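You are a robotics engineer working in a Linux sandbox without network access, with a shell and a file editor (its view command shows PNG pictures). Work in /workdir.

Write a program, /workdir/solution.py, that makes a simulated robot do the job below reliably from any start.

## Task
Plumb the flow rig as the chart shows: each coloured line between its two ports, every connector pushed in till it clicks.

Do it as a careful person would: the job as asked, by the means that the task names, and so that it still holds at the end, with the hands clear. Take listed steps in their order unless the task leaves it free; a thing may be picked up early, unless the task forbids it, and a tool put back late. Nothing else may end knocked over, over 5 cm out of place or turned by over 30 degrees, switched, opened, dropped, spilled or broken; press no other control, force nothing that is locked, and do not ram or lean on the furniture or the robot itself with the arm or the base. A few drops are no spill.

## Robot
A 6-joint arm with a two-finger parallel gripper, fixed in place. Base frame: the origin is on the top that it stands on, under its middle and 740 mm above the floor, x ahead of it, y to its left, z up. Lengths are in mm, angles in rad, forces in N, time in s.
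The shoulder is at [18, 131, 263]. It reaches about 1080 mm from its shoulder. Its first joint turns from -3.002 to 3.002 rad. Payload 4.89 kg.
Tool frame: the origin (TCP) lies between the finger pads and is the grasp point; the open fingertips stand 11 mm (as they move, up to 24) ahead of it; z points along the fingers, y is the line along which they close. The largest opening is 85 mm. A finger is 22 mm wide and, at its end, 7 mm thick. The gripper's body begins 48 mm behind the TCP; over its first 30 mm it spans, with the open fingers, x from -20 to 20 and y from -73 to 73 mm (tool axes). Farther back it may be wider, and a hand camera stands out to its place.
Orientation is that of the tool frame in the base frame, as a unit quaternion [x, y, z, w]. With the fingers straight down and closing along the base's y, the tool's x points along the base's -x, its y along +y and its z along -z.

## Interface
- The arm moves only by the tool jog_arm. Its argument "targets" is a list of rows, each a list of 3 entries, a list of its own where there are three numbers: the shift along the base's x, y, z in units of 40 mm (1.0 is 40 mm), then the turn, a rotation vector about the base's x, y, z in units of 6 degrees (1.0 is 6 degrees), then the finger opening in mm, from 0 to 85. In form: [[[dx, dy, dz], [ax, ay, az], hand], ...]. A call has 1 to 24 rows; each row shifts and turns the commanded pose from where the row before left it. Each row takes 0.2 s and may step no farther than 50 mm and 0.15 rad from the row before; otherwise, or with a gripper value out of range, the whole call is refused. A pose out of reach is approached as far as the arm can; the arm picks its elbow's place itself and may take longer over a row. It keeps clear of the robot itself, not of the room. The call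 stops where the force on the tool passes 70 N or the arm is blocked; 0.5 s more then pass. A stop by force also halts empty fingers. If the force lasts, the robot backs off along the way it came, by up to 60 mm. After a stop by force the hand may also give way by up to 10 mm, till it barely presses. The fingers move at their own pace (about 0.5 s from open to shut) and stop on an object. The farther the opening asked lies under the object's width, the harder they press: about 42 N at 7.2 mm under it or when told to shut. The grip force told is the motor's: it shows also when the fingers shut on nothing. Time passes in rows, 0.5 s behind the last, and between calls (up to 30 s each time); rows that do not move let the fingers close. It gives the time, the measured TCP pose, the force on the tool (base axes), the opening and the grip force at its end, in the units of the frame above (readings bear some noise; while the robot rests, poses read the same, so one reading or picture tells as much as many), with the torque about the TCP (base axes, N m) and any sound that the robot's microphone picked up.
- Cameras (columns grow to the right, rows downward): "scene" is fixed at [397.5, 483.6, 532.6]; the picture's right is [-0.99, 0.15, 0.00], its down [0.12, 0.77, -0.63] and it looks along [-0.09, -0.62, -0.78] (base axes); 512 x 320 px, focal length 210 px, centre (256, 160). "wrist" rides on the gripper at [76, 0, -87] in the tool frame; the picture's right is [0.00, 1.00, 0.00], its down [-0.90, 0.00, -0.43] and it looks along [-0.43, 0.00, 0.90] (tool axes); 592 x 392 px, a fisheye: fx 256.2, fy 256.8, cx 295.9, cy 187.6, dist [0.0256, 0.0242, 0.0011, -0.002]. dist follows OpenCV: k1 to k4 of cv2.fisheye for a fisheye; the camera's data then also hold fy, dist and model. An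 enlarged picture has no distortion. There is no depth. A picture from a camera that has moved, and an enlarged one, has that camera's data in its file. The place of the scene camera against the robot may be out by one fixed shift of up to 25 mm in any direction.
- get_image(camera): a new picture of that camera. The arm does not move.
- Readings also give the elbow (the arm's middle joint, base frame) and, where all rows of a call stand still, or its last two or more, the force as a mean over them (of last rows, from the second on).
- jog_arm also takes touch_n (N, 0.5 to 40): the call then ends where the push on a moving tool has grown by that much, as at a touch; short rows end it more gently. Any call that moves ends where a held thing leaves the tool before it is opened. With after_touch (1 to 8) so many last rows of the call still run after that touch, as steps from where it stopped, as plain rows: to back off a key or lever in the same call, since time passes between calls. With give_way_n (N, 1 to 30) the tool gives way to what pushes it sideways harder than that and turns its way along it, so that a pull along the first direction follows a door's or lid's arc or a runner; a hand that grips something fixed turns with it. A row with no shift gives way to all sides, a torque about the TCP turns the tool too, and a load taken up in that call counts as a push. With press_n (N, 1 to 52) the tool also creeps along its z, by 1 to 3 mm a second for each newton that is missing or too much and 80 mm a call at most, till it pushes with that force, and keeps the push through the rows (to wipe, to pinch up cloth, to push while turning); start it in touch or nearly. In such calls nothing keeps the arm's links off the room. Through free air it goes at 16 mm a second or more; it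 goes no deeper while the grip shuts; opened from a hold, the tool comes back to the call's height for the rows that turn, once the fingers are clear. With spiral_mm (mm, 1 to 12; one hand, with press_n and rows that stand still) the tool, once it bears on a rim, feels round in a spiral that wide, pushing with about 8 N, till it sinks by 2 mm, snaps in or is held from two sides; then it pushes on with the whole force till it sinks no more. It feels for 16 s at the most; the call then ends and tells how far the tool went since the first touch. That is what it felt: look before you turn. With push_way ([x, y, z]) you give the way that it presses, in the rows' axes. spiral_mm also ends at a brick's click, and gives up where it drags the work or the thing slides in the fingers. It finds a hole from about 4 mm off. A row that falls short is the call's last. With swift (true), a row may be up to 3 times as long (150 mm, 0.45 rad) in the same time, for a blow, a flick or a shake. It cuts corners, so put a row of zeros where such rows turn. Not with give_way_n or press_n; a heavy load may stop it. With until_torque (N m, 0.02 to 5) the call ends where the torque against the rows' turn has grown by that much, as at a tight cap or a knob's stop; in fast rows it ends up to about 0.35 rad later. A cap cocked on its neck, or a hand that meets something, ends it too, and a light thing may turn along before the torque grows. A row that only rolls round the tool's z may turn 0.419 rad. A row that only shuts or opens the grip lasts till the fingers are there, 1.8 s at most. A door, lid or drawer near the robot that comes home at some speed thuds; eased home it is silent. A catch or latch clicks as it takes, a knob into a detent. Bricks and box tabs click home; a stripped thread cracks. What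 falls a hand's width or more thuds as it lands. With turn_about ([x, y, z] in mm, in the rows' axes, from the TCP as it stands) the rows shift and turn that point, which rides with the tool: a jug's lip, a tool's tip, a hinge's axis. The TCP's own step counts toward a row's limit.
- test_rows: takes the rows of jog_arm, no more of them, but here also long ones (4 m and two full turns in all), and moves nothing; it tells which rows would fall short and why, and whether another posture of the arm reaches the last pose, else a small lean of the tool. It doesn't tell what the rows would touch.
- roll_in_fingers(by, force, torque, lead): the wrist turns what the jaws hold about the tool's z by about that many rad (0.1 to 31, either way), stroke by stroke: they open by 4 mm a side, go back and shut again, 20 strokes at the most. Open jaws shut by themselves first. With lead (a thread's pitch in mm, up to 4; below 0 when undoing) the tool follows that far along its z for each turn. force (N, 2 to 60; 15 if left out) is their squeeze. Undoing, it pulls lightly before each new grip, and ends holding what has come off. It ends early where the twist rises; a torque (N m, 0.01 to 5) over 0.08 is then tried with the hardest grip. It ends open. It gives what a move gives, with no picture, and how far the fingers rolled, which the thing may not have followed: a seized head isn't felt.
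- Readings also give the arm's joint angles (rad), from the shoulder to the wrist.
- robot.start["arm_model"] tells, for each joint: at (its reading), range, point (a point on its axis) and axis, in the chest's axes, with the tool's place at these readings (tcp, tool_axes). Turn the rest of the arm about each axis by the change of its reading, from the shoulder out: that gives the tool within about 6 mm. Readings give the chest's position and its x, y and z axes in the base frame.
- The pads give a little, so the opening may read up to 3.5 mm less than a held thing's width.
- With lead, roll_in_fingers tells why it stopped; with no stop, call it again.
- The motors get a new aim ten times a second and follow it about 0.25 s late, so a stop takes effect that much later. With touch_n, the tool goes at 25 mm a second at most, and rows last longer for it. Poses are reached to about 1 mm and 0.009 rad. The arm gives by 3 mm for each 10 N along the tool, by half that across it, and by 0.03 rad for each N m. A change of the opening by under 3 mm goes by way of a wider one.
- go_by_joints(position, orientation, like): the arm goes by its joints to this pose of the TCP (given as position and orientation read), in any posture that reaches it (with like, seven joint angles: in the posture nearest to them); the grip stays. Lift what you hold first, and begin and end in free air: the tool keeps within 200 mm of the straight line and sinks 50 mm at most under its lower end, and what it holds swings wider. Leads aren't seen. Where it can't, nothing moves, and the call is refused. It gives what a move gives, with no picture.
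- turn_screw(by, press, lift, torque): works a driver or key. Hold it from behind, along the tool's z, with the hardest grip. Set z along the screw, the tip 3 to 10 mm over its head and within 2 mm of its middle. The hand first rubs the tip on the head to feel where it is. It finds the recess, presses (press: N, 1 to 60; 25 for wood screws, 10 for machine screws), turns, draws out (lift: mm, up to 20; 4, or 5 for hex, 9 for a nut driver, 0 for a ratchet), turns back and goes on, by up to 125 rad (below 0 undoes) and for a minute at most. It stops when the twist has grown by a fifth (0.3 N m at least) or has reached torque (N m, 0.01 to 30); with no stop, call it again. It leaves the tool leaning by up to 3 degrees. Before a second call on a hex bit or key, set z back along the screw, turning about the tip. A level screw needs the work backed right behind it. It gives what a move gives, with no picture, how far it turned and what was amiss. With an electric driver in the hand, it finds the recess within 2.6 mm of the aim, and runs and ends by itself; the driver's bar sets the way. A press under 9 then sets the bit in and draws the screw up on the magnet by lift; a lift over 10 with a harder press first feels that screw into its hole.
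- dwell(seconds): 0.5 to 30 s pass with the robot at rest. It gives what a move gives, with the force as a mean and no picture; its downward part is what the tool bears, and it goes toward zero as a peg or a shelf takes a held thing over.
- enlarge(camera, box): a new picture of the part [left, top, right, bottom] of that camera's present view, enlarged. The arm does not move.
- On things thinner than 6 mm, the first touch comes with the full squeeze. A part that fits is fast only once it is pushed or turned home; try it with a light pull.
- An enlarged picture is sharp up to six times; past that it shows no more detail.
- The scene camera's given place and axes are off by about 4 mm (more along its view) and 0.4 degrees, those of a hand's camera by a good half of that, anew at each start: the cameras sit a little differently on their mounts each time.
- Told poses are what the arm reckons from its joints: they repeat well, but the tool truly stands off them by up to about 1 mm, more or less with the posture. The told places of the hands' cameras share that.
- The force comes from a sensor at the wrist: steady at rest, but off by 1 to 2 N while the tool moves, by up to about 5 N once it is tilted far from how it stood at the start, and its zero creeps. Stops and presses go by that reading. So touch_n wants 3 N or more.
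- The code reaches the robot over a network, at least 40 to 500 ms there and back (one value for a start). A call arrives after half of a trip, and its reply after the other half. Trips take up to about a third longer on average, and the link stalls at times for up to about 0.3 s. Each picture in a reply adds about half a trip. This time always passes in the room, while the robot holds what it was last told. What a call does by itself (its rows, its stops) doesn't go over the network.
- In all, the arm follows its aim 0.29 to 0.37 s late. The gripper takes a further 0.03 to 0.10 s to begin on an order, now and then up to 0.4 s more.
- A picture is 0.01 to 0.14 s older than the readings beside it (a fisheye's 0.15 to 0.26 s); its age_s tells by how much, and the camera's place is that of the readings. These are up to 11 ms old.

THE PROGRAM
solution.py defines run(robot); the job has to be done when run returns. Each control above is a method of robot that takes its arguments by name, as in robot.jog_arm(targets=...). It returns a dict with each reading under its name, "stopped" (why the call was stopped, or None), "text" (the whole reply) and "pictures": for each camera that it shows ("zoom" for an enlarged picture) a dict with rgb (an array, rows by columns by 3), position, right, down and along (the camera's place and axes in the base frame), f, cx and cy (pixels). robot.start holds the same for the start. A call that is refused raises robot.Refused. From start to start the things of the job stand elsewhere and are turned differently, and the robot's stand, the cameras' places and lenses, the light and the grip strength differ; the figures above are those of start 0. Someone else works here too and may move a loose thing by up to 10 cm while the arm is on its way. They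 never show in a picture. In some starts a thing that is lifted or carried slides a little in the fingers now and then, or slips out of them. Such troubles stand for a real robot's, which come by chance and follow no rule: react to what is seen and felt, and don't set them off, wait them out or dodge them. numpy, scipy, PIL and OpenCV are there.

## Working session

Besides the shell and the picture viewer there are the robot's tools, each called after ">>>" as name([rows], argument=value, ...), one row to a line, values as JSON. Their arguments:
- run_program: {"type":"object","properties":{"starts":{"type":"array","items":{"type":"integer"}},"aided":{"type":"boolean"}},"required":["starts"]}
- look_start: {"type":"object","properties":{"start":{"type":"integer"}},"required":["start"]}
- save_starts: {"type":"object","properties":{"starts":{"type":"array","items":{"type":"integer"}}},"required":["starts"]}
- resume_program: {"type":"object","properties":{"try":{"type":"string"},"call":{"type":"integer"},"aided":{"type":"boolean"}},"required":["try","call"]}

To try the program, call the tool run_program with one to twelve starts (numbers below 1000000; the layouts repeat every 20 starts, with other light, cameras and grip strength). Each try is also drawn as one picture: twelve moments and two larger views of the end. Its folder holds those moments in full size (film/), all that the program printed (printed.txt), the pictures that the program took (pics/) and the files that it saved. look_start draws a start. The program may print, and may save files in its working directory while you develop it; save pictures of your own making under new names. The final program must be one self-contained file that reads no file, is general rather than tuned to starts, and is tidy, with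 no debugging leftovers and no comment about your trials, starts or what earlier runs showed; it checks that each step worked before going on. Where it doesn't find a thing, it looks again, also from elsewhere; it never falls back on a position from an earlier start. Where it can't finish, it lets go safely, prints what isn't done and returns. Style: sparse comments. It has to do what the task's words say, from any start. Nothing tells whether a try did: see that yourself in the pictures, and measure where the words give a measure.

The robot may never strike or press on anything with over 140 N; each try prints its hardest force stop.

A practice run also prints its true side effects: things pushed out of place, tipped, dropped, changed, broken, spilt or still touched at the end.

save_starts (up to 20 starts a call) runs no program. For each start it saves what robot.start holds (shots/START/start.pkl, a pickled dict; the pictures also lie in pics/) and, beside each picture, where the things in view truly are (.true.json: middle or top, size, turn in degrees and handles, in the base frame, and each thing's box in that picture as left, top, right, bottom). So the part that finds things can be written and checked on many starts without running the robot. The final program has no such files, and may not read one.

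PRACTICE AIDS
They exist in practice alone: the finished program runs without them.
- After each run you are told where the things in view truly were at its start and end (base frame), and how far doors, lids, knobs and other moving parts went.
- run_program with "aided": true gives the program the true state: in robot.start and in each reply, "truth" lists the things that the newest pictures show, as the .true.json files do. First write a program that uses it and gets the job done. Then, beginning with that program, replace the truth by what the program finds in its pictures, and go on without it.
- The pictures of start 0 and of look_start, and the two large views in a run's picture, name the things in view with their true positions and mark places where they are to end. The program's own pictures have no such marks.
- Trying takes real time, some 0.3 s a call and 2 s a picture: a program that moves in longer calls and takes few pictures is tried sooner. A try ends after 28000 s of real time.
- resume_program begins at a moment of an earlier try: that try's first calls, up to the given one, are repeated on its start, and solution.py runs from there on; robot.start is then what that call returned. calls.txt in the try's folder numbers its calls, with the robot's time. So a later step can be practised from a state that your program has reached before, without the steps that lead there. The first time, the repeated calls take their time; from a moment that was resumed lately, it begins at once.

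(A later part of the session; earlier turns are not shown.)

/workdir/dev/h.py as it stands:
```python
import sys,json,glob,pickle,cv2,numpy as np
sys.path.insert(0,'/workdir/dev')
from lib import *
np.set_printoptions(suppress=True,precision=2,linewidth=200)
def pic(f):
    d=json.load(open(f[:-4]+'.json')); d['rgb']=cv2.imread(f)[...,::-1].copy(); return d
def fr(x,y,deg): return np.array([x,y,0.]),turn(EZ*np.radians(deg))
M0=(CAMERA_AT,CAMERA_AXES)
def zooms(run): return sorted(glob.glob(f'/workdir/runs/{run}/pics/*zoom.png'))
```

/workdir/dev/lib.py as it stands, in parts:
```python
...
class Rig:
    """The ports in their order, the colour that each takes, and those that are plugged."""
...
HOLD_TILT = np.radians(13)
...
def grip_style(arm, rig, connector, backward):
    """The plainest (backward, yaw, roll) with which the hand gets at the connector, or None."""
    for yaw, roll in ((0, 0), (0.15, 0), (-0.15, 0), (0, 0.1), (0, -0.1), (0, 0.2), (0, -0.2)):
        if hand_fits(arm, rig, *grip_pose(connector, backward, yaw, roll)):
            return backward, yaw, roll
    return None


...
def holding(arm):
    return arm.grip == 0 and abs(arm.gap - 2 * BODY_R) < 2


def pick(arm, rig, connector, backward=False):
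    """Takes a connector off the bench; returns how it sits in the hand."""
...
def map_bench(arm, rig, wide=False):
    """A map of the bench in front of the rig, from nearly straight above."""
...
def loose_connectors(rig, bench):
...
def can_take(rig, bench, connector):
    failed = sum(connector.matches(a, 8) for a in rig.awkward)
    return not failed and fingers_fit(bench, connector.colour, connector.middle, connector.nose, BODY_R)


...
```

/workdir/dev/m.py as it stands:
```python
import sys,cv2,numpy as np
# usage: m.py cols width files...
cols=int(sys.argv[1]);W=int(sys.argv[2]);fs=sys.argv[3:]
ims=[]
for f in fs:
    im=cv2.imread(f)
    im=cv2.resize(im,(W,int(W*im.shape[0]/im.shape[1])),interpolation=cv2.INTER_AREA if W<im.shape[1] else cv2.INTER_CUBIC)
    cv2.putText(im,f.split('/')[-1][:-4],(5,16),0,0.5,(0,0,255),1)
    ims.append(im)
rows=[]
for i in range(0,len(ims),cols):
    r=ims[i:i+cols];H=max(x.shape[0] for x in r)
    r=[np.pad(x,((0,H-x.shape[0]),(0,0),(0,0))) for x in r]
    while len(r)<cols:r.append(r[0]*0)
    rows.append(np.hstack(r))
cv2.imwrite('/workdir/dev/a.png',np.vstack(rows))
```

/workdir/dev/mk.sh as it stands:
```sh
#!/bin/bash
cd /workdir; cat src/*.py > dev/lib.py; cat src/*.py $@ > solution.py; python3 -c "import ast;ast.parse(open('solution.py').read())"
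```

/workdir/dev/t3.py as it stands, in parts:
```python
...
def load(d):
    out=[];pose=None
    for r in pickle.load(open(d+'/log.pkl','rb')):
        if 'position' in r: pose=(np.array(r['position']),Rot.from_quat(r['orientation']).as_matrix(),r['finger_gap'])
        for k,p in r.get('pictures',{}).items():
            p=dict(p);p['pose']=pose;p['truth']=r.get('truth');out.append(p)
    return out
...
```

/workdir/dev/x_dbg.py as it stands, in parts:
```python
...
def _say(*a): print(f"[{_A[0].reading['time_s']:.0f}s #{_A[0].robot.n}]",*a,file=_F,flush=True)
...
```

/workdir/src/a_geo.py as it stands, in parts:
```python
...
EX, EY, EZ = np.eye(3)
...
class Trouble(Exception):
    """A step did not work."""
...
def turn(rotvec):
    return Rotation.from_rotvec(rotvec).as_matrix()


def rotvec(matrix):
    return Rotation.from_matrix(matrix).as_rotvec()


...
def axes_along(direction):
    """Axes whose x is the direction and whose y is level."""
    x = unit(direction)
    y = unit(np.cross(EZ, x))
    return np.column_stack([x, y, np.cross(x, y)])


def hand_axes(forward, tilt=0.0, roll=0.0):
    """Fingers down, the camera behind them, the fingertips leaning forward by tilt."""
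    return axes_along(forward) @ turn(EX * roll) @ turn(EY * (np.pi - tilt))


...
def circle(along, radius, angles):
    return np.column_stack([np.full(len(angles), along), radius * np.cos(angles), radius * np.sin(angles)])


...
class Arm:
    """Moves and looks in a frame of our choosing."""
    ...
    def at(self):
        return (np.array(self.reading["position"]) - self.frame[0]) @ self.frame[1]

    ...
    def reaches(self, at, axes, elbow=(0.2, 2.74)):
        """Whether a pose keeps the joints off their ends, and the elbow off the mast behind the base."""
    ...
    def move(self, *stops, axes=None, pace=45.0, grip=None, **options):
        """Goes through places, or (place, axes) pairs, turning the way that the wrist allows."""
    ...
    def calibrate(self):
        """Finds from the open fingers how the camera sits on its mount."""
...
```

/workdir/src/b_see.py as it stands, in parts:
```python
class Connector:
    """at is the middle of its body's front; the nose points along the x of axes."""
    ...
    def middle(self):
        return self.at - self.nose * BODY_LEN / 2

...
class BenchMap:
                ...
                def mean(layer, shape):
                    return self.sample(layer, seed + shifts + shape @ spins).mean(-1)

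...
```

View /workdir/dev/a.png

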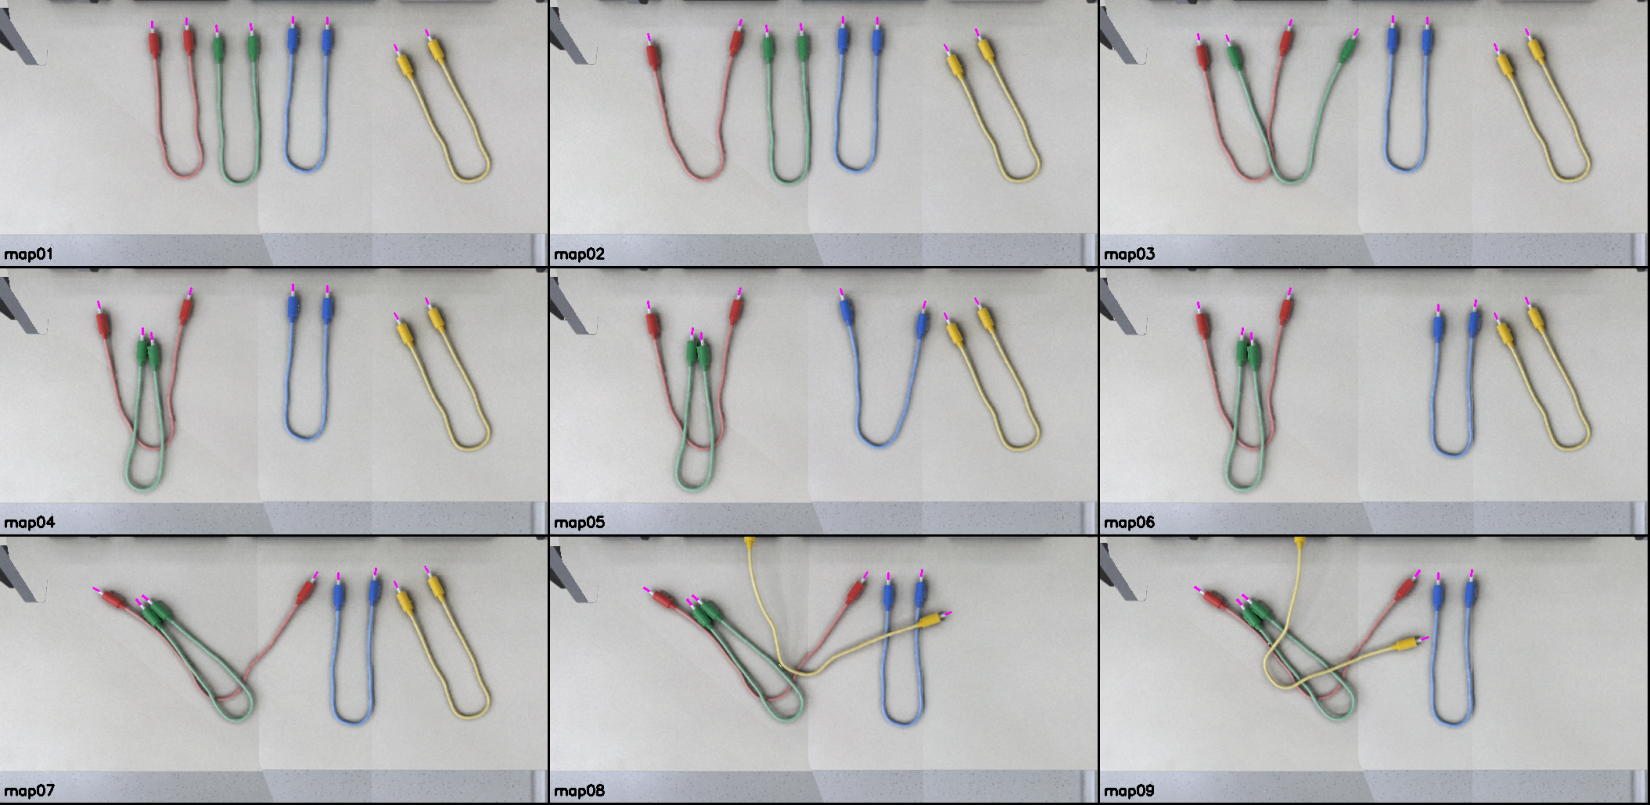

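```bash
cd /workdir && awk '/^#/{print} /^position|^mean force|^finger_gap|^stopped|^heard|^time_s|^contact/{printf "   %s", $0} /^chest axes/{print ""}' runs/015_start14/replies.txt | grep -A1 -E "^#(24[0-9]|43[5-9]|44[01]|49[0-8]) " | cut -c1-250
```

```text
#240 jog_arm {'rows': 17, 'sum': [-92.4, -55.1, -179.6], 'grip': 19.0}
   time_s: 330.0   position: [239.4, 566.8, 71.1]   contact_force: [0.7, 0.3, 0.3]   mean force: [0.97, 0.44, -0.44]   finger_gap: 18.8
#241 jog_arm {'rows': 4, 'sum': [0.7, -0.3, -27.6], 'grip': 19.0}
   time_s: 331.6   position: [240.9, 567.0, 42.9]   contact_force: [0.2, -0.4, 0.2]   mean force: [0.2, 0.0, -0.07]   finger_gap: 18.8
#242 jog_arm {'touch_n': 9, 'rows': 9, 'sum': [-0.8, -0.5, -15.9], 'grip': 19.0}
   time_s: 334.1   position: [240.3, 566.4, 27.2]   contact_force: [0.7, -0.1, -0.3]   mean force: [0.8, 0.02, -0.45]   finger_gap: 18.8
#243 jog_arm {'rows': 3, 'sum': [-0.1, 0.1, -1.2], 'grip': 19.0}
   time_s: 335.5   position: [240.4, 566.3, 26.2]   contact_force: [0.9, -0.1, -0.3]   mean force: [0.89, -0.22, -0.4]   finger_gap: 18.8
#244 jog_arm {'rows': 3, 'sum': [-0.2, 0.2, -0.5], 'grip': 19.0}
   time_s: 336.9   position: [240.4, 566.3, 26.2]   contact_force: [0.7, -0.9, 2.0]   mean force: [0.67, -0.6, 1.68]   finger_gap: 18.8
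#245 jog_arm {'rows': 3, 'sum': [-0.2, 0.2, -0.5], 'grip': 19.0}
   time_s: 338.2   position: [240.1, 566.7, 26.2]   contact_force: [2.1, -1.1, 2.7]   mean force: [1.73, -1.18, 2.41]   finger_gap: 19.3
#246 jog_arm {'rows': 3, 'sum': [0.0, 0.0, 0.0], 'grip': 0.0}
   time_s: 339.8   position: [239.9, 566.8, 26.1]   contact_force: [-0.1, 0.2, 2.6]   mean force: [0.04, -0.15, 2.52]   finger_gap: 2.8
#247 jog_arm {'rows': 14, 'sum': [-88.7, -46.1, 0.4], 'grip': 0.0}
   time_s: 343.3   position: [150.7, 520.7, 26.1]   contact_force: [0.6, 0.2, 2.9]   mean force: [0.69, -0.25, 2.18]   finger_gap: 2.8
#248 jog_arm {'rows': 3, 'sum': [0.0, 0.0, 0.0], 'grip': 22.0}
   time_s: 344.9   position: [150.6, 520.9, 26.1]   contact_force: [0.1, 0.1, 3.6]   mean force: [0.21, 0.06, 3.33]   finger_gap: 21.6
#249 jog_arm {'rows': 5, 'sum': [0.0, 0.0, 35.0], 'grip': 22.0}
   time_s: 346.6   position: [150.7, 520.3, 60.4]   contact_force: [0.8, -0.4, -1.3]   mean force: [0.76, -0.5, -1.03]   finger_gap: 21.6
--
#435 jog_arm {'rows': 3, 'sum': [-0.2, 0.2, -1.0], 'grip': 19.0}
   time_s: 641.0   position: [89.2, 407.5, 26.2]   contact_force: [1.4, -0.8, 0.8]   mean force: [1.39, -0.87, 0.64]   finger_gap: 19.3
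#436 jog_arm {'rows': 3, 'sum': [0.3, -0.2, -0.5], 'grip': 19.0}
   time_s: 642.4   position: [89.1, 407.5, 26.2]   contact_force: [1.6, -1.3, 0.6]   mean force: [1.48, -0.99, 0.61]   finger_gap: 19.3
#437 jog_arm {'rows': 3, 'sum': [0.4, -0.2, -0.5], 'grip': 19.0}
   time_s: 643.8   position: [89.6, 407.2, 26.1]   contact_force: [0.0, 0.4, 2.3]   mean force: [0.13, 0.39, 2.3]   finger_gap: 19.3
#438 jog_arm {'rows': 3, 'sum': [0.0, 0.0, 0.0], 'grip': 0.0}
   time_s: 645.5   position: [89.8, 406.6, 26.1]   contact_force: [0.4, -0.1, 3.0]   mean force: [0.4, -0.33, 2.93]   finger_gap: 2.8
#439 jog_arm {'rows': 15, 'sum': [-45.3, 54.1, 0.4], 'grip': 0.0}
   time_s: 649.3   position: [44.6, 460.4, 26.1]   contact_force: [0.4, -0.6, 2.2]   mean force: [0.59, -0.56, 1.88]   finger_gap: 2.8
#440 jog_arm {'rows': 3, 'sum': [0.0, 0.0, 0.0], 'grip': 22.0}
   time_s: 650.8   position: [44.7, 460.2, 26.1]   contact_force: [0.8, -1.3, 2.6]   mean force: [0.81, -1.28, 2.75]   finger_gap: 21.6
#441 jog_arm {'rows': 5, 'sum': [0.0, 0.0, 35.0], 'grip': 22.0}
   time_s: 652.8   position: [44.8, 460.5, 60.6]   contact_force: [0.8, -0.2, -0.6]   mean force: [0.92, -0.23, -0.67]   finger_gap: 21.6
--
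#490 jog_arm {'rows': 4, 'sum': [0.5, 0.9, -27.2], 'grip': 19.0}
   time_s: 742.4   position: [110.5, 365.1, 44.0]   contact_force: [0.5, -0.4, -0.4]   mean force: [0.62, -0.07, -0.48]   finger_gap: 19.3
#491 jog_arm {'touch_n': 9, 'rows': 9, 'sum': [-0.0, -0.0, -17.0], 'grip': 19.0}
   time_s: 745.0   position: [111.1, 365.3, 26.5]   contact_force: [1.1, -0.1, -0.8]   mean force: [0.98, -0.07, -0.64]   finger_gap: 19.3
#492 jog_arm {'rows': 3, 'sum': [-0.4, -0.2, -0.7], 'grip': 19.0}
   time_s: 746.3   position: [111.1, 365.3, 26.5]   contact_force: [1.1, 0.1, -0.7]   mean force: [0.99, 0.03, -0.63]   finger_gap: 19.3
#493 jog_arm {'rows': 3, 'sum': [-0.4, -0.2, -0.7], 'grip': 19.0}
   time_s: 747.7   position: [109.5, 365.1, 26.3]   contact_force: [2.4, 0.3, 0.9]   mean force: [2.26, 0.3, 0.65]   finger_gap: 19.3
#494 jog_arm {'rows': 3, 'sum': [0.7, -0.0, -0.6], 'grip': 19.0}
   time_s: 749.0   position: [109.7, 364.8, 26.3]   contact_force: [-0.7, 1.1, 2.2]   mean force: [-0.31, 1.17, 2.27]   finger_gap: 19.3
#495 jog_arm {'rows': 3, 'sum': [0.0, 0.0, 0.0], 'grip': 0.0}
   time_s: 750.9   position: [110.4, 364.6, 26.3]   contact_force: [0.5, -0.9, -1.4]   mean force: [-0.25, -0.13, 4.67]   finger_gap: 3.1
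--
#497 jog_arm {'rows': 3, 'sum': [0.0, 0.0, 0.0], 'grip': 22.0}
   time_s: 755.0   position: [65.4, 367.8, 26.3]   contact_force: [0.4, -0.2, -0.6]   mean force: [0.5, -0.17, -0.42]   finger_gap: 22.1
#498 jog_arm {'rows': 5, 'sum': [0.0, 0.0, 35.0], 'grip': 22.0}
   time_s: 756.7   position: [65.4, 367.7, 61.7]   contact_force: [0.6, 0.6, -0.6]   mean force: [0.51, 0.25, -0.76]   finger_gap: 22.1
```

```bash
cd /workdir && ls shots | head -30; ls shots/0 shots/0/pics; python3 -c "
import json
d=json.load(open('shots/1/pics/000_scene.true.json'))
print(json.dumps(d)[:2500])"; ls runs/015_start14/pics | wc -l; ls runs/015_start14/pics | sed 's/.*_//' | sort | uniq -c
```

```text
0
1
10
11
12
13
14
15
16
17
18
19
2
3
4
5
6
7
8
9
shots/0:
pics
start.pkl

shots/0/pics:
000_scene.json
000_scene.png
000_scene.true.json
000_wrist.json
000_wrist.png
000_wrist.true.json
{"time_s": 0.0, "things": [{"name": "blue line", "centre": [855.0, 33.0, 3.0], "corners": [[823.0, -44.0, 6.0], [906.0, 76.0, 2.0], [879.0, 92.0, 2.0], [788.0, -17.0, 6.0]], "top_z": 6.0, "box": [108, 186, 151, 202]}, {"name": "red line", "centre": [560.0, 47.0, 4.0], "corners": [[575.0, -35.0, 7.0], [585.0, 110.0, 5.0], [554.0, 115.0, 2.0], [532.0, -33.0, 6.0]], "top_z": 7.0, "box": [171, 200, 209, 227]}, {"name": "red luer connector", "centre": [575.0, -54.0, 6.0], "size": [12.0, 12.0, 41.0], "yaw": 178.0, "tilt": 88, "foot_top_z": [-1.0, 14.0]}, {"name": "red luer connector", "centre": [529.0, -52.0, 6.0], "size": [12.0, 12.0, 41.0], "yaw": 173.0, "tilt": 90, "foot_top_z": [-1.0, 13.0]}, {"name": "yellow line", "centre": [962.0, 6.0, 3.0], "corners": [[966.0, -77.0, 6.0], [991.0, 68.0, 2.0], [955.0, 73.0, 2.0], [923.0, -68.0, 6.0]], "top_z": 6.0, "box": [95, 177, 135, 196]}, {"name": "green line", "centre":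 [600.0, 20.0, 3.0], "corners": [[627.0, -59.0, 6.0], [664.0, -34.0, 6.0], [571.0, 84.0, 2.0], [547.0, 66.0, 2.0]], "top_z": 6.0, "box": [177, 194, 192, 221]}, {"name": "green luer connector", "centre": [674.0, -50.0, 6.0], "size": [12.0, 12.0, 41.0], "yaw": -147.0, "tilt": 90, "foot_top_z": [0.0, 12.0]}, {"name": "green luer connector", "centre": [638.0, -75.0, 6.0], "size": [12.0, 12.0, 41.0], "yaw": -146.0, "tilt": 90, "foot_top_z": [0.0, 12.0]}]}
358
      1 scene.json
      1 scene.png
      1 wrist.json
      1 wrist.png
    177 zoom.json
    177 zoom.png
```

```bash
cd /workdir && cat > dev/lay.py <<'E'
from h import *
C1=(0,1,3,6,10,12,13,16,18)
W=np.ones((4*340,5*620,3),np.uint8)*255
COL=dict(red=(0,0,220),green=(0,160,0),blue=(220,60,0),yellow=(0,190,220))
for s in range(20):
    F=fr(475,-138,0) if s in C1 else fr(81,236,45)
    th={}
    for cam in('scene','wrist'):
        for t in json.load(open(f'/workdir/shots/{s}/pics/000_{cam}.true.json'))['things']:
            th[t['name']+str(t.get('centre'))]=t
    out=[];o=np.array([s%5*620+50,s//5*340+5])
    for k in(0,105,155,250,300,350,445,495): cv2.circle(W,(int(o[0]+k),int(o[1])),5,(0,0,0),-1)
    cv2.putText(W,f"{s} c{1 if s in C1 else 2}",(int(o[0]-40),int(o[1]+300)),0,1.2,(0,0,0),2)
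    for t in th.values():
        c=t['name'].split()[0]
        if 'line' in t['name'] and 'corners' in t:
            p=((np.array(t['corners'])-F[0])@F[1])[:,:2]
            cv2.polylines(W,[(p+o).astype(np.int32)],False,COL[c],3)
            for e in(p[0],p[-1]): cv2.circle(W,tuple((e+o).astype(int).tolist()),5,COL[c],-1)
        if 'connector' in t['name']:
            p=(np.array(t['centre'])-F[0])@F[1]; cv2.circle(W,tuple((p[:2]+o).astype(int).tolist()),8,COL[c],-1)
cv2.imwrite('/workdir/dev/a.png',cv2.resize(W,None,fx=.55,fy=.55,interpolation=cv2.INTER_AREA))
class R: pass
for s,F in((0,fr(475,-138,0)),(14,fr(81,236,45))):
    r=R(); r.start=pickle.load(open(f'/workdir/shots/{s}/start.pkl','rb'))
    arm=Arm(r); arm.frame=F
    rig=Rig([np.array([u,0,45.]) for u in(0,105,155,250,300,350,445,495)],list('ggyyrbrb'))
    print('start',s); us=list(range(-210,61,30))+list(range(450,661,30))
    print('    ',' '.join(f'{u:4d}' for u in us))
    for v in range(50,270,25):
        row=[]
        for u in us:
            c=Connector('red',np.array([u,v-12,6.]),axes_along(-EY))
            st=grip_style(arm,rig,c,False)
            row.append('   .' if st is None else '   O' if st[1:]==(0,0) else '   r')
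        print(f'{v:4d}',' '.join(row))
E
cd dev && python3 lay.py
```

```text
start 0
     -210 -180 -150 -120  -90  -60  -30    0   30   60  450  480  510  540  570  600  630  660
  50    .    .    r    r    O    O    O    O    O    O    O    O    r    r    .    .    .    .
  75    .    .    r    r    O    O    O    O    O    O    O    O    r    r    .    .    .    .
 100    .    .    r    r    O    O    O    O    O    O    O    O    r    r    .    .    .    .
 125    .    .    r    O    O    O    O    O    O    O    O    O    r    r    .    .    .    .
 150    .    .    r    O    O    O    O    O    O    O    O    O    r    r    .    .    .    .
 175    .    r    r    O    O    O    O    O    O    O    O    O    r    r    .    .    .    .
 200    .    r    r    O    O    O    O    O    O    O    O    O    r    r    .    .    .    .
 225    r    r    O    O    O    O    O    O    O    O    O    O    r    r    .    .    .    .
 250    r    r    O    O    O    O    O    O    O    O    O    O    r    .    .    .    .    .
start 14
     -210 -180 -150 -120  -90  -60  -30    0   30   60  450  480  510  540  570  600  630  660
  50    .    .    .    .    r    r    O    O    O    O    O    O    O    O    O    O    O    O
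  75    r    r    r    r    O    O    O    O    O    O    O    O    O    O    O    O    O    O
 100    O    O    O    O    O    O    O    O    O    O    O    O    O    O    O    O    O    O
 125    O    O    O    O    O    O    O    O    O    O    O    O    O    O    O    O    O    O
 150    O    O    O    O    O    O    O    O    O    O    O    O    O    O    O    O    O    O
 175    O    O    O    O    O    O    O    O    O    O    O    O    O    O    O    O    O    r
 200    O    O    O    O    O    O    O    O    O    O    O    O    O    O    O    O    O    r
 225    O    O    O    O    O    O    O    O    O    O    O    O    O    O    O    O    r    r
 250    O    O    O    O    O    O    O    O    O    O    O    O    O    O    O    O    r    r
```

View /workdir/dev/a.png

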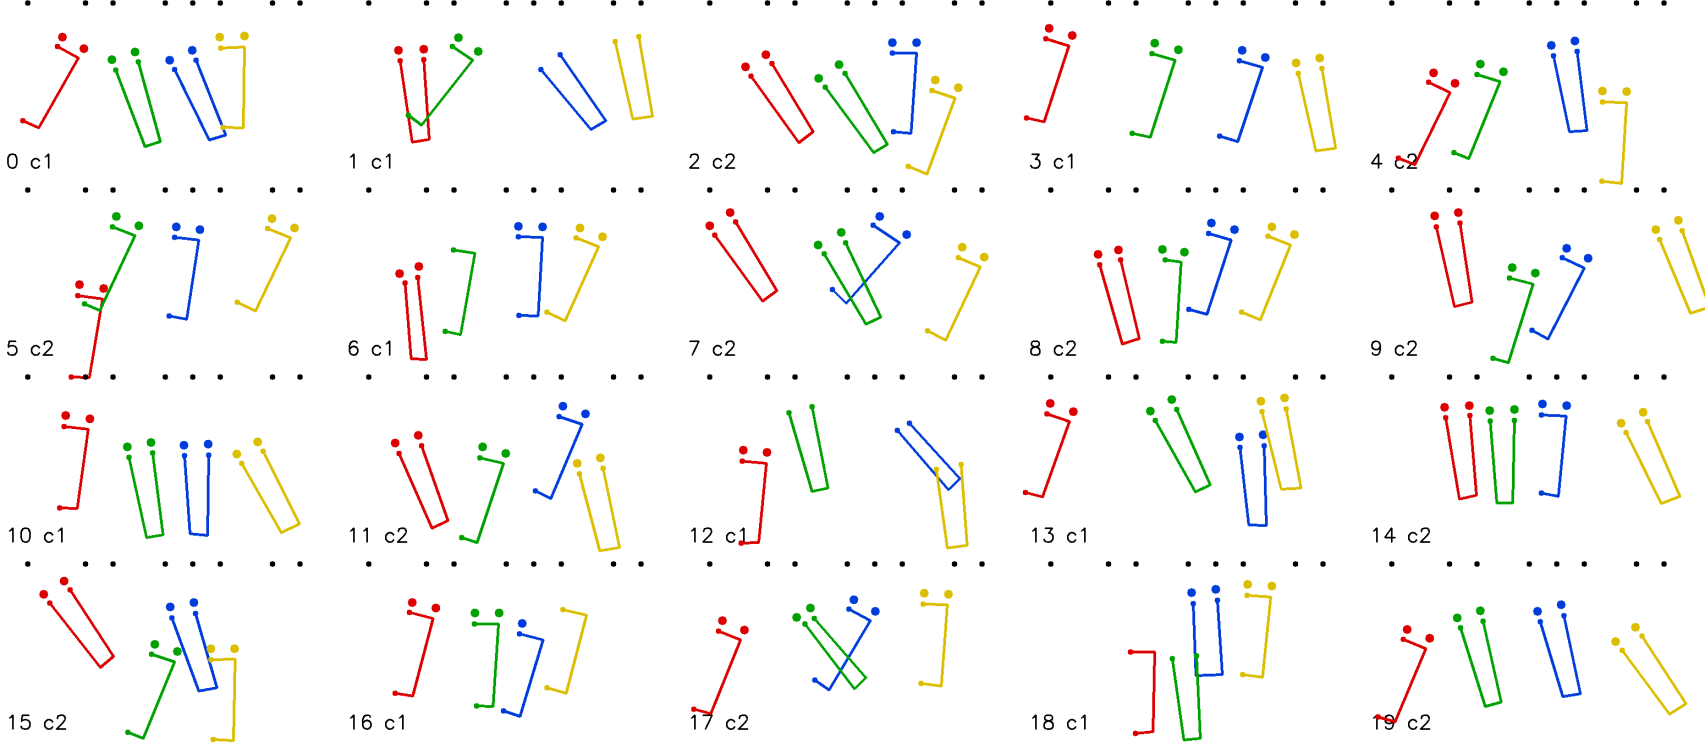

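```bash
cd /workdir && cat > dev/x_exp1.py <<'E'


def _quick(robot):
    arm=Arm(robot)
    c1=robot.start['pictures']['scene']['position']
    P=[t for t in robot.start['truth'] if 'connector' in t['name']]
    cfg=1 if np.mean([t['centre'][1] for t in P])<150 else 2
    F=(475,-138,0) if cfg==1 else (81.3,236.6,45)
    arm.frame=np.array([F[0],F[1],0.]),turn(EZ*np.radians(F[2]))
    arm.move([*arm.at[:2],330]); arm.move([230,170,250],axes=hand_axes(-EY)); arm.calibrate()
    names=dict(g='green',y='yellow',r='red',b='blue')
    return arm,Rig([np.array([u,0,45.]) for u in(0,105,155,250,300,350,445,495)],[names[c] for c in 'ggyyrbrb'])
def _truth(arm,colour,note,cam='scene'):
    r=arm.robot.get_image(camera=cam)
    out=[]
    for t in r['truth']:
        if t['name'].startswith(colour) and 'connector' in t['name']:
            out.append(f"{(np.array(t['centre'])-arm.frame[0])@arm.frame[1]} yaw {t['yaw']} tilt {t['tilt']}")
    _say(note,'hand',arm.at,'F',arm.force,' | '.join(out))
def run(robot):
    arm,rig=_quick(robot)
    bench=map_bench(arm,rig); loose=loose_connectors(rig,bench)
    c=max((c for c in loose if c.colour=='red'),key=lambda c:c.middle[0])
    held=pick(arm,rig,c)
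    A=hand_axes(-EY,HOLD_TILT)
    arm.move([110,70,250],axes=A,pace=30); _truth(arm,'red','250')
    arm.move([110,70,380],axes=A,pace=30); _truth(arm,'red','380')
    arm.move([110,70,480],axes=A,pace=30); _truth(arm,'red','480')
    _truth(arm,'red','480')
    arm.move([560,50,480],axes=A,pace=35)
    for i in range(4):
        _truth(arm,'red','swing'); arm.robot.dwell(seconds=0.5)
    for z in (440,420,400):
        arm.move([560,50,z],pace=20); _truth(arm,'red','down')
    arm.move([560,50,480],pace=30)
    arm.move([600,30,440],pace=20)
    arm.move([600,110,390],[600,190,310],pace=20); _truth(arm,'red','laid')
    arm.move([540,190,230],[510,95,115],pace=25); _truth(arm,'red','round')
    arm.move([510,40,65],pace=25); _truth(arm,'red','port')
E
dev/mk.sh dev/x_log.py dev/x_dbg.py dev/x_exp1.py
```

```text
(no output)
```

>>> run_program(starts=[14], aided=true)

```text
start 14: the program crashed; ended at 57 s after 49 calls; force stops 0; side effects: rig red line a is still touched; picture: runs/016_start14/film.png
truly, at the start (base frame, mm): blue line middle [181.0, 549.0, 3.0]; blue luer connector middle [269.0, 498.0, 6.0], turned -132.0 degrees; blue luer connector middle [240.0, 465.0, 6.0], turned -132.0 degrees; red line middle [63.0, 436.0, 3.0]; red luer connector middle [144.0, 373.0, 6.0], turned -140.0 degrees; red luer connector middle [110.0, 344.0, 6.0], turned -140.0 degrees; yellow line middle [305.0, 693.0, 3.0]; yellow luer connector middle [359.0, 605.0, 6.0], turned -161.0 degrees; yellow luer connector middle [317.0, 591.0, 6.0], turned -161.0 degrees; green line middle [112.0, 495.0, 3.0]; green luer connector middle [197.0, 436.0, 6.0], turned -138.0 degrees; green luer connector middle [164.0, 406.0, 6.0], turned -138.0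 degrees; plumbing chart middle [512.0, 300.0, 193.0], turned -137.0 degrees
truly, at the end (base frame, mm): blue line middle [181.0, 549.0, 3.0]; blue luer connector middle [269.0, 498.0, 6.0], turned -132.0 degrees; blue luer connector middle [240.0, 465.0, 6.0], turned -132.0 degrees; red line middle [410.0, 772.0, 228.0]; red luer connector middle [438.0, 726.0, 374.0], turned -135.0 degrees; red luer connector middle [409.0, 763.0, 48.0], turned 50.0 degrees; yellow line middle [305.0, 693.0, 3.0]; yellow luer connector middle [359.0, 605.0, 6.0], turned -161.0 degrees; yellow luer connector middle [317.0, 591.0, 6.0], turned -161.0 degrees; green line middle [112.0, 495.0, 3.0]; green luer connector middle [197.0, 436.0, 6.0], turned -138.0 degrees; green luer connector middle [164.0, 406.0, 6.0], turned -138.0 degrees
Traceback (most recent call last):
  File "solution.py", line 1260, in run
    arm.move([600,110,390],[600,190,310],pace=20); _truth(arm,'red','laid')
    ~~~~~~~~^^^^^^^^^^^^^^^^^^^^^^^^^^^^^^^^^^^^^
  File "solution.py", line 345, in move
    raise Trouble(f"the arm did not get to its goal ({stopped})")
<run_path>.Trouble: the arm did not get to its goal (None)
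```

```bash
cd /workdir; cat runs/016_start14/debug.txt; tail -18 runs/016_start14/replies.txt; python3 dev/m.py 4 420 $(ls runs/016_start14/pics/*scene.png | tail -12)
```

```text
[13s #12] map1 R(141,52,-95d) R(97,56,-95d) B(274,50,-88d) B(318,52,-88d) G(223,60,-93d) G(179,62,-92d) Y(418,84,-116d) Y(457,64,-116d)
[13s #12] pick R(141,52,-95d) 
[18s #16]  close R(141,53,-95d) z 7.0 pitch -2 fit 0.95 (False, 0, 0)
[30s #24]  held [-0.3  0.   0. ] pitch 1.0 fit 1.00 gap 12.0 t 11
[33s #26] 250 hand [109.3  69.7 250.3] F [-0.1 -0.2 -0.1] [109.   61.3 229. ] yaw -135.0 tilt 92 | [87.  50.7 11. ] yaw 130.0 tilt 62
[35s #28] 380 hand [110.   69.7 380. ] F [-0.1 -0.7 -0.3] [109.7  62.  359. ] yaw -135.0 tilt 92 | [99.8 70.5 40. ] yaw 55.0 tilt 15
[37s #30] 480 hand [109.9  70.4 479.9] F [ 0.2 -0.3 -0.8] [109.7  62.  459. ] yaw -135.0 tilt 92 | [118.2 142.6 136. ] yaw 49.0 tilt 1
[37s #31] 480 hand [109.9  70.4 479.9] F [ 0.2 -0.3 -0.8] [109.7  62.  459. ] yaw -135.0 tilt 92 | [117.5 105.1 134. ] yaw 50.0 tilt 7
[41s #33] swing hand [560.7  50.6 479.7] F [-0.1 -0.2  0.4] [560.8  42.2 459. ] yaw -135.0 tilt 91 | [561.5  71.2 134. ] yaw 52.0 tilt 10
[41s #35] swing hand [560.7  50.6 479.7] F [-0.1 -0.2  0.4] [560.8  42.2 459. ] yaw -135.0 tilt 91 | [562.9  78.3 134. ] yaw 51.0 tilt 9
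[41s #37] swing hand [560.7  50.6 479.7] F [-0.1 -0.2  0.4] [560.8  42.2 459. ] yaw -135.0 tilt 91 | [554.4  72.6 135. ] yaw 52.0 tilt 10
[41s #39] swing hand [560.7  50.6 479.7] F [-0.1 -0.2  0.4] [560.8  42.2 459. ] yaw -135.0 tilt 91 | [558.   74.7 134. ] yaw 52.0 tilt 9
[48s #42] down hand [560.   49.4 440.7] F [ 0.9  0.1 -1.1] [560.1  41.5 420. ] yaw -135.0 tilt 91 | [544.5 102.3  95. ] yaw 52.0 tilt 5
[50s #44] down hand [559.7  50.6 419.9] F [ 0.7  0.  -0.4] [559.4  42.2 399. ] yaw -135.0 tilt 91 | [552.3 134.1  77. ] yaw 50.0 tilt 3
[51s #46] down hand [559.7  49.4 400.2] F [ 1.2 -0.5 -0.9] [560.1  41.5 379. ] yaw -135.0 tilt 91 | [562.2 105.9  54. ] yaw 49.0 tilt 3
elbow: [277.7, 292.0, 481.9]
joints allow a turn about the tool's z of: [1.222, -4.712]
chest position: [-0.1, -0.1, 263.0]
chest axes: [[1.0, 0.0, 0.0], [0.0, 1.0, 0.0], [0.0, 0.0, 1.0]]
#49 jog_arm {'rows': 13, 'sum': [-113.0, 114.2, -128.4], 'grip': 0.0}
time_s: 56.8
position: [432.7, 731.6, 394.8]
orientation: [0.379, 0.919, -0.04, 0.101]
contact_force: [0.8, 0.8, 0.2]
ft_torque: [-0.09, 0.14, -0.05]
finger_gap: 12.0
grip_force: 41.9
joint angles: [0.998, 1.089, 0.0, 0.019, 1.065, 1.785, 1.787]
elbow: [257.8, 320.0, 460.0]
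out of reach, approached as far as the arm can: row 5 (row 5: joint 3 at its end (1 is at the shoulder); short by 10.0 mm and 0.0 rad)
joints allow a turn about the tool's z of: [1.222, -4.712]
chest position: [-0.1, -0.1, 263.0]
chest axes: [[1.0, 0.0001, 0.0], [-0.0001, 1.0, 0.0], [0.0, 0.0, 1.0]]
```

View /workdir/dev/a.png

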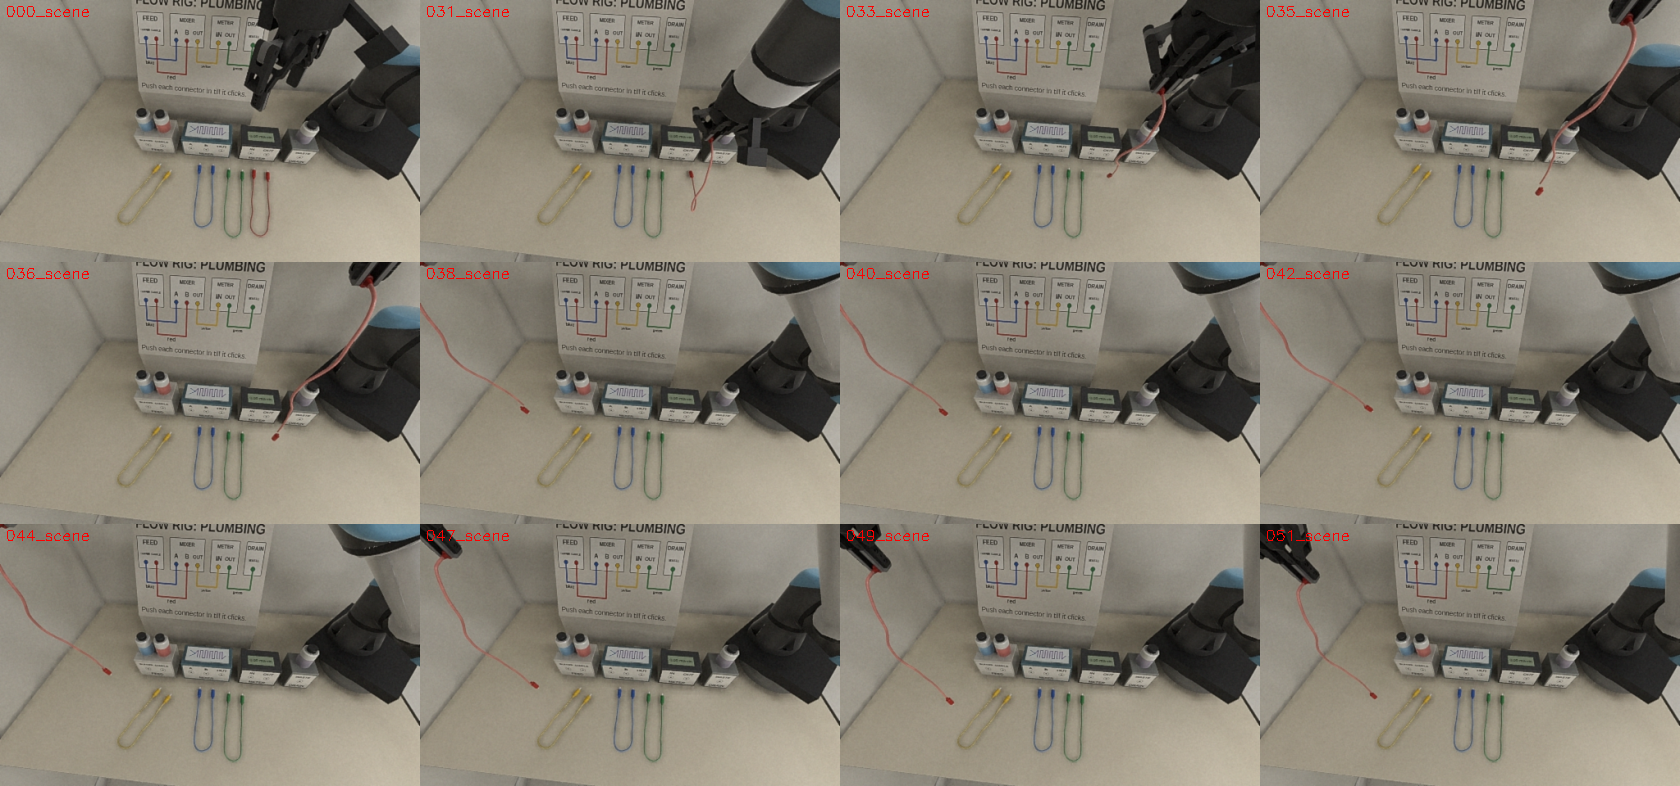

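```bash
cd /workdir && python3 - <<'E'
s=open('dev/x_exp1.py').read()
head=s[:s.index('def run(robot)')]
open('dev/x_quick.py','w').write(head)
open('dev/x_exp1.py','w').write('''
def glide(arm,goal,n=18):
    s=np.linspace(0,1,n+1)[1:]; s=s-np.sin(2*np.pi*s)/(2*np.pi); a=arm.at
    arm.move(*[a+(np.array(goal)-a)*k for k in s],pace=49)
def run(robot):
    arm,rig=_quick(robot)
    bench=map_bench(arm,rig); loose=loose_connectors(rig,bench)
    c=max((c for c in loose if c.colour=='red'),key=lambda c:c.middle[0])
    held=pick(arm,rig,c)
    A=hand_axes(-EY,HOLD_TILT)
    for ut,up,out in((90,0,170),(10,105,170),(90,0,220),(0,145,170),(70,0,130),(-40,-100,190)):
        arm.move([arm.at[0],70,200],[arm.at[0],20,350],[arm.at[0],20,410],axes=A,pace=30)
        glide(arm,[330,20,410]); _truth(arm,'red','far')
        glide(arm,[ut,0,410]); _truth(arm,'red',f'hang {ut} {up} {out}')
        arm.move([ut,0,375],[ut,50,340],[ut,out,390-out],pace=18); _truth(arm,'red','laid')
        arm.move([(ut+up)/2,out,150],[up,95,115],[up,40,65],pace=25); _truth(arm,'red','port')
''')
E
dev/mk.sh dev/x_log.py dev/x_dbg.py dev/x_quick.py dev/x_exp1.py
```

```text
(no output)
```

>>> run_program(starts=[14,0], aided=true)

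```text
start 14: the program crashed; ended at 34 s after 25 calls; force stops 0; side effects: rig red line a is still touched; picture: runs/017_start14/film.png
truly, at the start (base frame, mm): blue line middle [181.0, 549.0, 3.0]; blue luer connector middle [269.0, 498.0, 6.0], turned -132.0 degrees; blue luer connector middle [240.0, 465.0, 6.0], turned -132.0 degrees; red line middle [63.0, 436.0, 3.0]; red luer connector middle [144.0, 373.0, 6.0], turned -140.0 degrees; red luer connector middle [110.0, 344.0, 6.0], turned -140.0 degrees; yellow line middle [305.0, 693.0, 3.0]; yellow luer connector middle [359.0, 605.0, 6.0], turned -161.0 degrees; yellow luer connector middle [317.0, 591.0, 6.0], turned -161.0 degrees; green line middle [112.0, 495.0, 3.0]; green luer connector middle [197.0, 436.0, 6.0], turned -138.0 degrees; green luer connector middle [164.0, 406.0, 6.0], turned -138.0 degrees; plumbing chart middle [512.0, 300.0, 193.0], turned -137.0 degrees
truly, at the end (base frame, mm): blue line middle [181.0, 549.0, 3.0]; blue luer connector middle [269.0, 498.0, 6.0], turned -132.0 degrees; blue luer connector middle [240.0, 465.0, 6.0], turned -132.0 degrees; red line middle [128.0, 382.0, 212.0]; red luer connector middle [172.0, 346.0, 354.0], turned -135.0 degrees; red luer connector middle [112.0, 343.0, 39.0], turned 62.0 degrees; yellow line middle [305.0, 693.0, 3.0]; yellow luer connector middle [359.0, 605.0, 6.0], turned -161.0 degrees; yellow luer connector middle [317.0, 591.0, 6.0], turned -161.0 degrees; green line middle [114.0, 497.0, 3.0]; green luer connector middle [197.0, 436.0, 6.0], turned -138.0 degrees; green luer connector middle [164.0, 407.0, 6.0], turned -144.0 degrees; plumbing chart middle [512.0, 300.0, 193.0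], turned -137.0 degrees
Traceback (most recent call last):
  File "solution.py", line 1254, in run
    arm.move([arm.at[0],70,200],[arm.at[0],20,350],[arm.at[0],20,410],axes=A,pace=30)
    ~~~~~~~~^^^^^^^^^^^^^^^^^^^^^^^^^^^^^^^^^^^^^^^^^^^^^^^^^^^^^^^^^^^^^^^^^^^^^^^^^
  File "solution.py", line 345, in move
    raise Trouble(f"the arm did not get to its goal ({stopped})")
<run_path>.Trouble: the arm did not get to its goal (None)

start 0: the program crashed; ended at 40 s after 24 calls; force stops 0; side effects: none; picture: runs/017_start0/film.png
truly, at the start (base frame, mm): blue line middle [795.0, 48.0, 4.0]; blue luer connector middle [774.0, -52.0, 6.0], turned 157.0 degrees; blue luer connector middle [733.0, -34.0, 6.0], turned 154.0 degrees; red line middle [509.0, 23.0, 3.0]; red luer connector middle [577.0, -55.0, 6.0], turned -151.0 degrees; red luer connector middle [538.0, -76.0, 6.0], turned -151.0 degrees; yellow line middle [849.0, 24.0, 3.0]; yellow luer connector middle [869.0, -78.0, 6.0], turned 179.0 degrees; yellow luer connector middle [824.0, -76.0, 6.0], turned 176.0 degrees; green line middle [682.0, 53.0, 3.0]; green luer connector middle [670.0, -49.0, 6.0], turned 161.0 degrees; green luer connector middle [628.0, -35.0, 6.0], turned 161.0 degrees
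truly, at the end (base frame, mm): blue line middle [795.0, 48.0, 4.0]; blue luer connector middle [774.0, -52.0, 6.0], turned 157.0 degrees; blue luer connector middle [733.0, -34.0, 6.0], turned 154.0 degrees; red line middle [549.0, 22.0, 3.0]; red luer connector middle [591.0, -72.0, 6.0], turned -170.0 degrees; red luer connector middle [537.0, -83.0, 6.0], turned -173.0 degrees; yellow line middle [849.0, 24.0, 3.0]; yellow luer connector middle [869.0, -78.0, 6.0], turned 179.0 degrees; yellow luer connector middle [824.0, -76.0, 6.0], turned 176.0 degrees; green line middle [682.0, 53.0, 3.0]; green luer connector middle [670.0, -49.0, 6.0], turned 161.0 degrees; green luer connector middle [628.0, -35.0, 6.0], turned 161.0 degrees; plumbing chart middle [811.0, -387.0, 193.0], turned 177.0 degrees
Traceback (most recent call last):
  File "solution.py", line 1254, in run
    arm.move([arm.at[0],70,200],[arm.at[0],20,350],[arm.at[0],20,410],axes=A,pace=30)
    ~~~~~~~~^^^^^^^^^^^^^^^^^^^^^^^^^^^^^^^^^^^^^^^^^^^^^^^^^^^^^^^^^^^^^^^^^^^^^^^^^
  File "solution.py", line 345, in move
    raise Trouble(f"the arm did not get to its goal ({stopped})")
<run_path>.Trouble: the arm did not get to its goal (stopped in row 10: the held thing left the tool; the commanded pose is now the measured one)
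```

```bash
cd /workdir; cat runs/017_start*/debug.txt; tail -16 runs/017_start14/replies.txt; tail -36 runs/017_start0/replies.txt; ls -l --time-style=full-iso runs/017_start*/debug.txt runs/017_start*/map01.png; tail -5 runs/017_start0/calls.txt
```

```text
[17s #12] map1 R(62,64,-61d) R(101,86,-61d) B(258,106,-117d) B(299,89,-113d) G(195,91,-110d) G(153,105,-110d) Y(393,62,-91d) Y(349,64,-93d)
[17s #12] pick R(101,86,-61d) 
[24s #16]  close R(101,85,-61d) z 5.7 pitch -1 fit 0.97 (False, 0, 0)
[36s #23]  held [ 0.8  0.  -0.1] pitch 1.1 fit 1.00 gap 12.0 t 11
[12s #12] map1 R(141,52,-95d) R(97,56,-95d) B(274,50,-88d) B(318,52,-88d) G(179,62,-93d) G(223,60,-93d) Y(457,64,-116d) Y(418,83,-116d)
[12s #12] pick R(141,52,-95d) 
[19s #16]  close R(141,53,-95d) z 6.4 pitch -1 fit 0.97 (False, 0, 0)
[30s #24]  held [-0.5 -0.1  0.1] pitch 0.5 fit 1.00 gap 12.0 t 11
chest position: [-0.1, -0.1, 263.0]
chest axes: [[1.0, 0.0, 0.0], [0.0, 1.0, 0.0], [0.0, 0.0, 1.0]]
#25 jog_arm {'rows': 16, 'sum': [27.2, -27.2, 383.7], 'grip': 0.0}
time_s: 33.8
position: [167.2, 351.6, 373.5]
orientation: [0.38, 0.918, -0.043, 0.106]
contact_force: [0.2, -0.2, -1.3]
ft_torque: [-0.01, 0.01, -0.03]
finger_gap: 12.0
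grip_force: 41.7
joint angles: [1.052, -0.274, 0.0, 1.99, 1.655, 1.791, 1.845]
elbow: [-3.0, -96.0, 671.9]
out of reach, approached as far as the arm can: row 13 (row 13: the arm would meet the robot's body; short by 6.0 mm and 0.0 rad)
joints allow a turn about the tool's z of: [1.047, -4.887]
chest position: [-0.1, -0.1, 263.0]
chest axes: [[1.0, 0.0, 0.0], [0.0, 1.0, 0.0], [0.0, 0.0, 1.0]]
ft_torque: [0.0, 0.11, -0.01]
finger_gap: 18.8
grip_force: 0.0
joint angles: [-0.284, 0.59, 0.0, 2.201, 2.939, 1.721, 0.771]
elbow: [289.0, -60.0, 615.9]
joints allow a turn about the tool's z of: [2.269, -3.84]
chest position: [0.0, 0.1, 262.9]
chest axes: [[1.0, 0.0, 0.0], [0.0, 1.0, 0.0], [0.0, 0.0, 1.0]]
#22 jog_arm {'rows': 3, 'sum': [0.0, 0.0, 0.0], 'grip': 0.0}
time_s: 36.5
position: [572.6, -48.1, 25.8]
orientation: [0.506, 0.856, -0.055, 0.09]
contact_force: [0.2, -0.3, 1.3]
mean force: [0.38, -0.22, 1.15]
ft_torque: [0.07, 0.05, 0.02]
finger_gap: 12.0
grip_force: 41.8
joint angles: [-0.284, 0.59, 0.0, 2.201, 2.939, 1.721, 0.771]
elbow: [289.0, -60.0, 615.9]
joints allow a turn about the tool's z of: [2.269, -3.84]
chest position: [0.0, 0.1, 262.9]
chest axes: [[1.0, 0.0, 0.0], [0.0, 1.0, 0.0], [0.0, 0.0, 1.0]]
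#24 jog_arm {'rows': 16, 'sum': [0.0, -69.9, 384.2], 'grip': 0.0}
time_s: 39.6
position: [572.8, -79.3, 234.9]
orientation: [0.702, 0.703, -0.081, 0.079]
contact_force: [0.2, 0.1, -0.5]
ft_torque: [-0.01, 0.02, -0.01]
finger_gap: 0.0
grip_force: 33.3
joint angles: [-0.312, 0.166, 0.0, 1.995, 2.232, 1.787, 1.25]
elbow: [129.0, -15.1, 681.9]
joints allow a turn about the tool's z of: [1.745, -4.189]
chest position: [0.0, 0.1, 262.9]
chest axes: [[1.0, -0.0001, 0.0], [0.0001, 1.0, 0.0], [0.0, 0.0, 1.0]]
stopped in row 10: the held thing left the tool; the commanded pose is now the measured one
-rw-r--r-- 1 agent agent    307 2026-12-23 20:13:19.210580180 +0000 runs/017_start0/debug.txt
-rw-r--r-- 1 agent agent 462089 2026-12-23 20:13:08.090580679 +0000 runs/017_start0/map01.png
-rw-r--r-- 1 agent agent    303 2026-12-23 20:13:14.718580382 +0000 runs/017_start14/debug.txt
-rw-r--r-- 1 agent agent 455612 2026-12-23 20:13:04.758580829 +0000 runs/017_start14/map01.png
20 33.0 s jog_arm
21 34.7 s jog_arm
22 36.5 s jog_arm
23 36.8 s enlarge
24 39.6 s jog_arm
```

```bash
cd /workdir && cat > dev/x_exp1.py <<'E'

def aloft(arm,p):
    for roll in (0,.2,-.2,.4,-.4,.6,-.6,.8,-.8):
        axes=hand_axes(-EY,HOLD_TILT,roll)
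        if arm.reaches(p,axes,(0.4,2.7)): return np.array(p,float),axes
    raise Trouble('reach')
def glide(arm,goal,n=18):
    s=np.linspace(0,1,n+1)[1:]; s=s-np.sin(2*np.pi*s)/(2*np.pi); a=arm.at; A=arm.axes; r=rotvec(goal[1]@A.T)
    arm.move(*[(a+(goal[0]-a)*k,turn(r*k)@A) for k in s],pace=49)
def run(robot):
    arm,rig=_quick(robot)
    for ut,up,out in((90,0,170),(10,105,170),(90,0,220),(0,145,170),(70,0,130),(-40,-100,190)):
      try:
        if not holding(arm):
            bench=map_bench(arm,rig); loose=loose_connectors(rig,bench)
            c=max((c for c in loose if c.colour=='red' and can_take(rig,bench,c) and grip_style(arm,rig,c,False)),key=lambda c:c.middle[0])
            held=pick(arm,rig,c)
        P=lambda *p:aloft(arm,p)
        x=arm.at[0]
        arm.move(P(x,90,200),P(x,60,350),P(x,60,410),pace=30)
        glide(arm,P(330,40,410)); _truth(arm,'red','far')
        glide(arm,P(ut,10,410)); _truth(arm,'red',f'hang {ut} {up} {out}')
        arm.move(P(ut,10,375),P(ut,50,340),P(ut,out,390-out),pace=18); _truth(arm,'red','laid')
        arm.move(P((ut+up)/2,out,150),P(up,95,115),P(up,40,65),pace=25); _truth(arm,'red','port')
      except Trouble as t:
        _say('TROUBLE',t,arm.at,arm.reading['text'][-200:].split('\n')[-3:]); _truth(arm,'red','after')
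E
dev/mk.sh dev/x_log.py dev/x_dbg.py dev/x_quick.py dev/x_exp1.py
```

```text
(no output)
```

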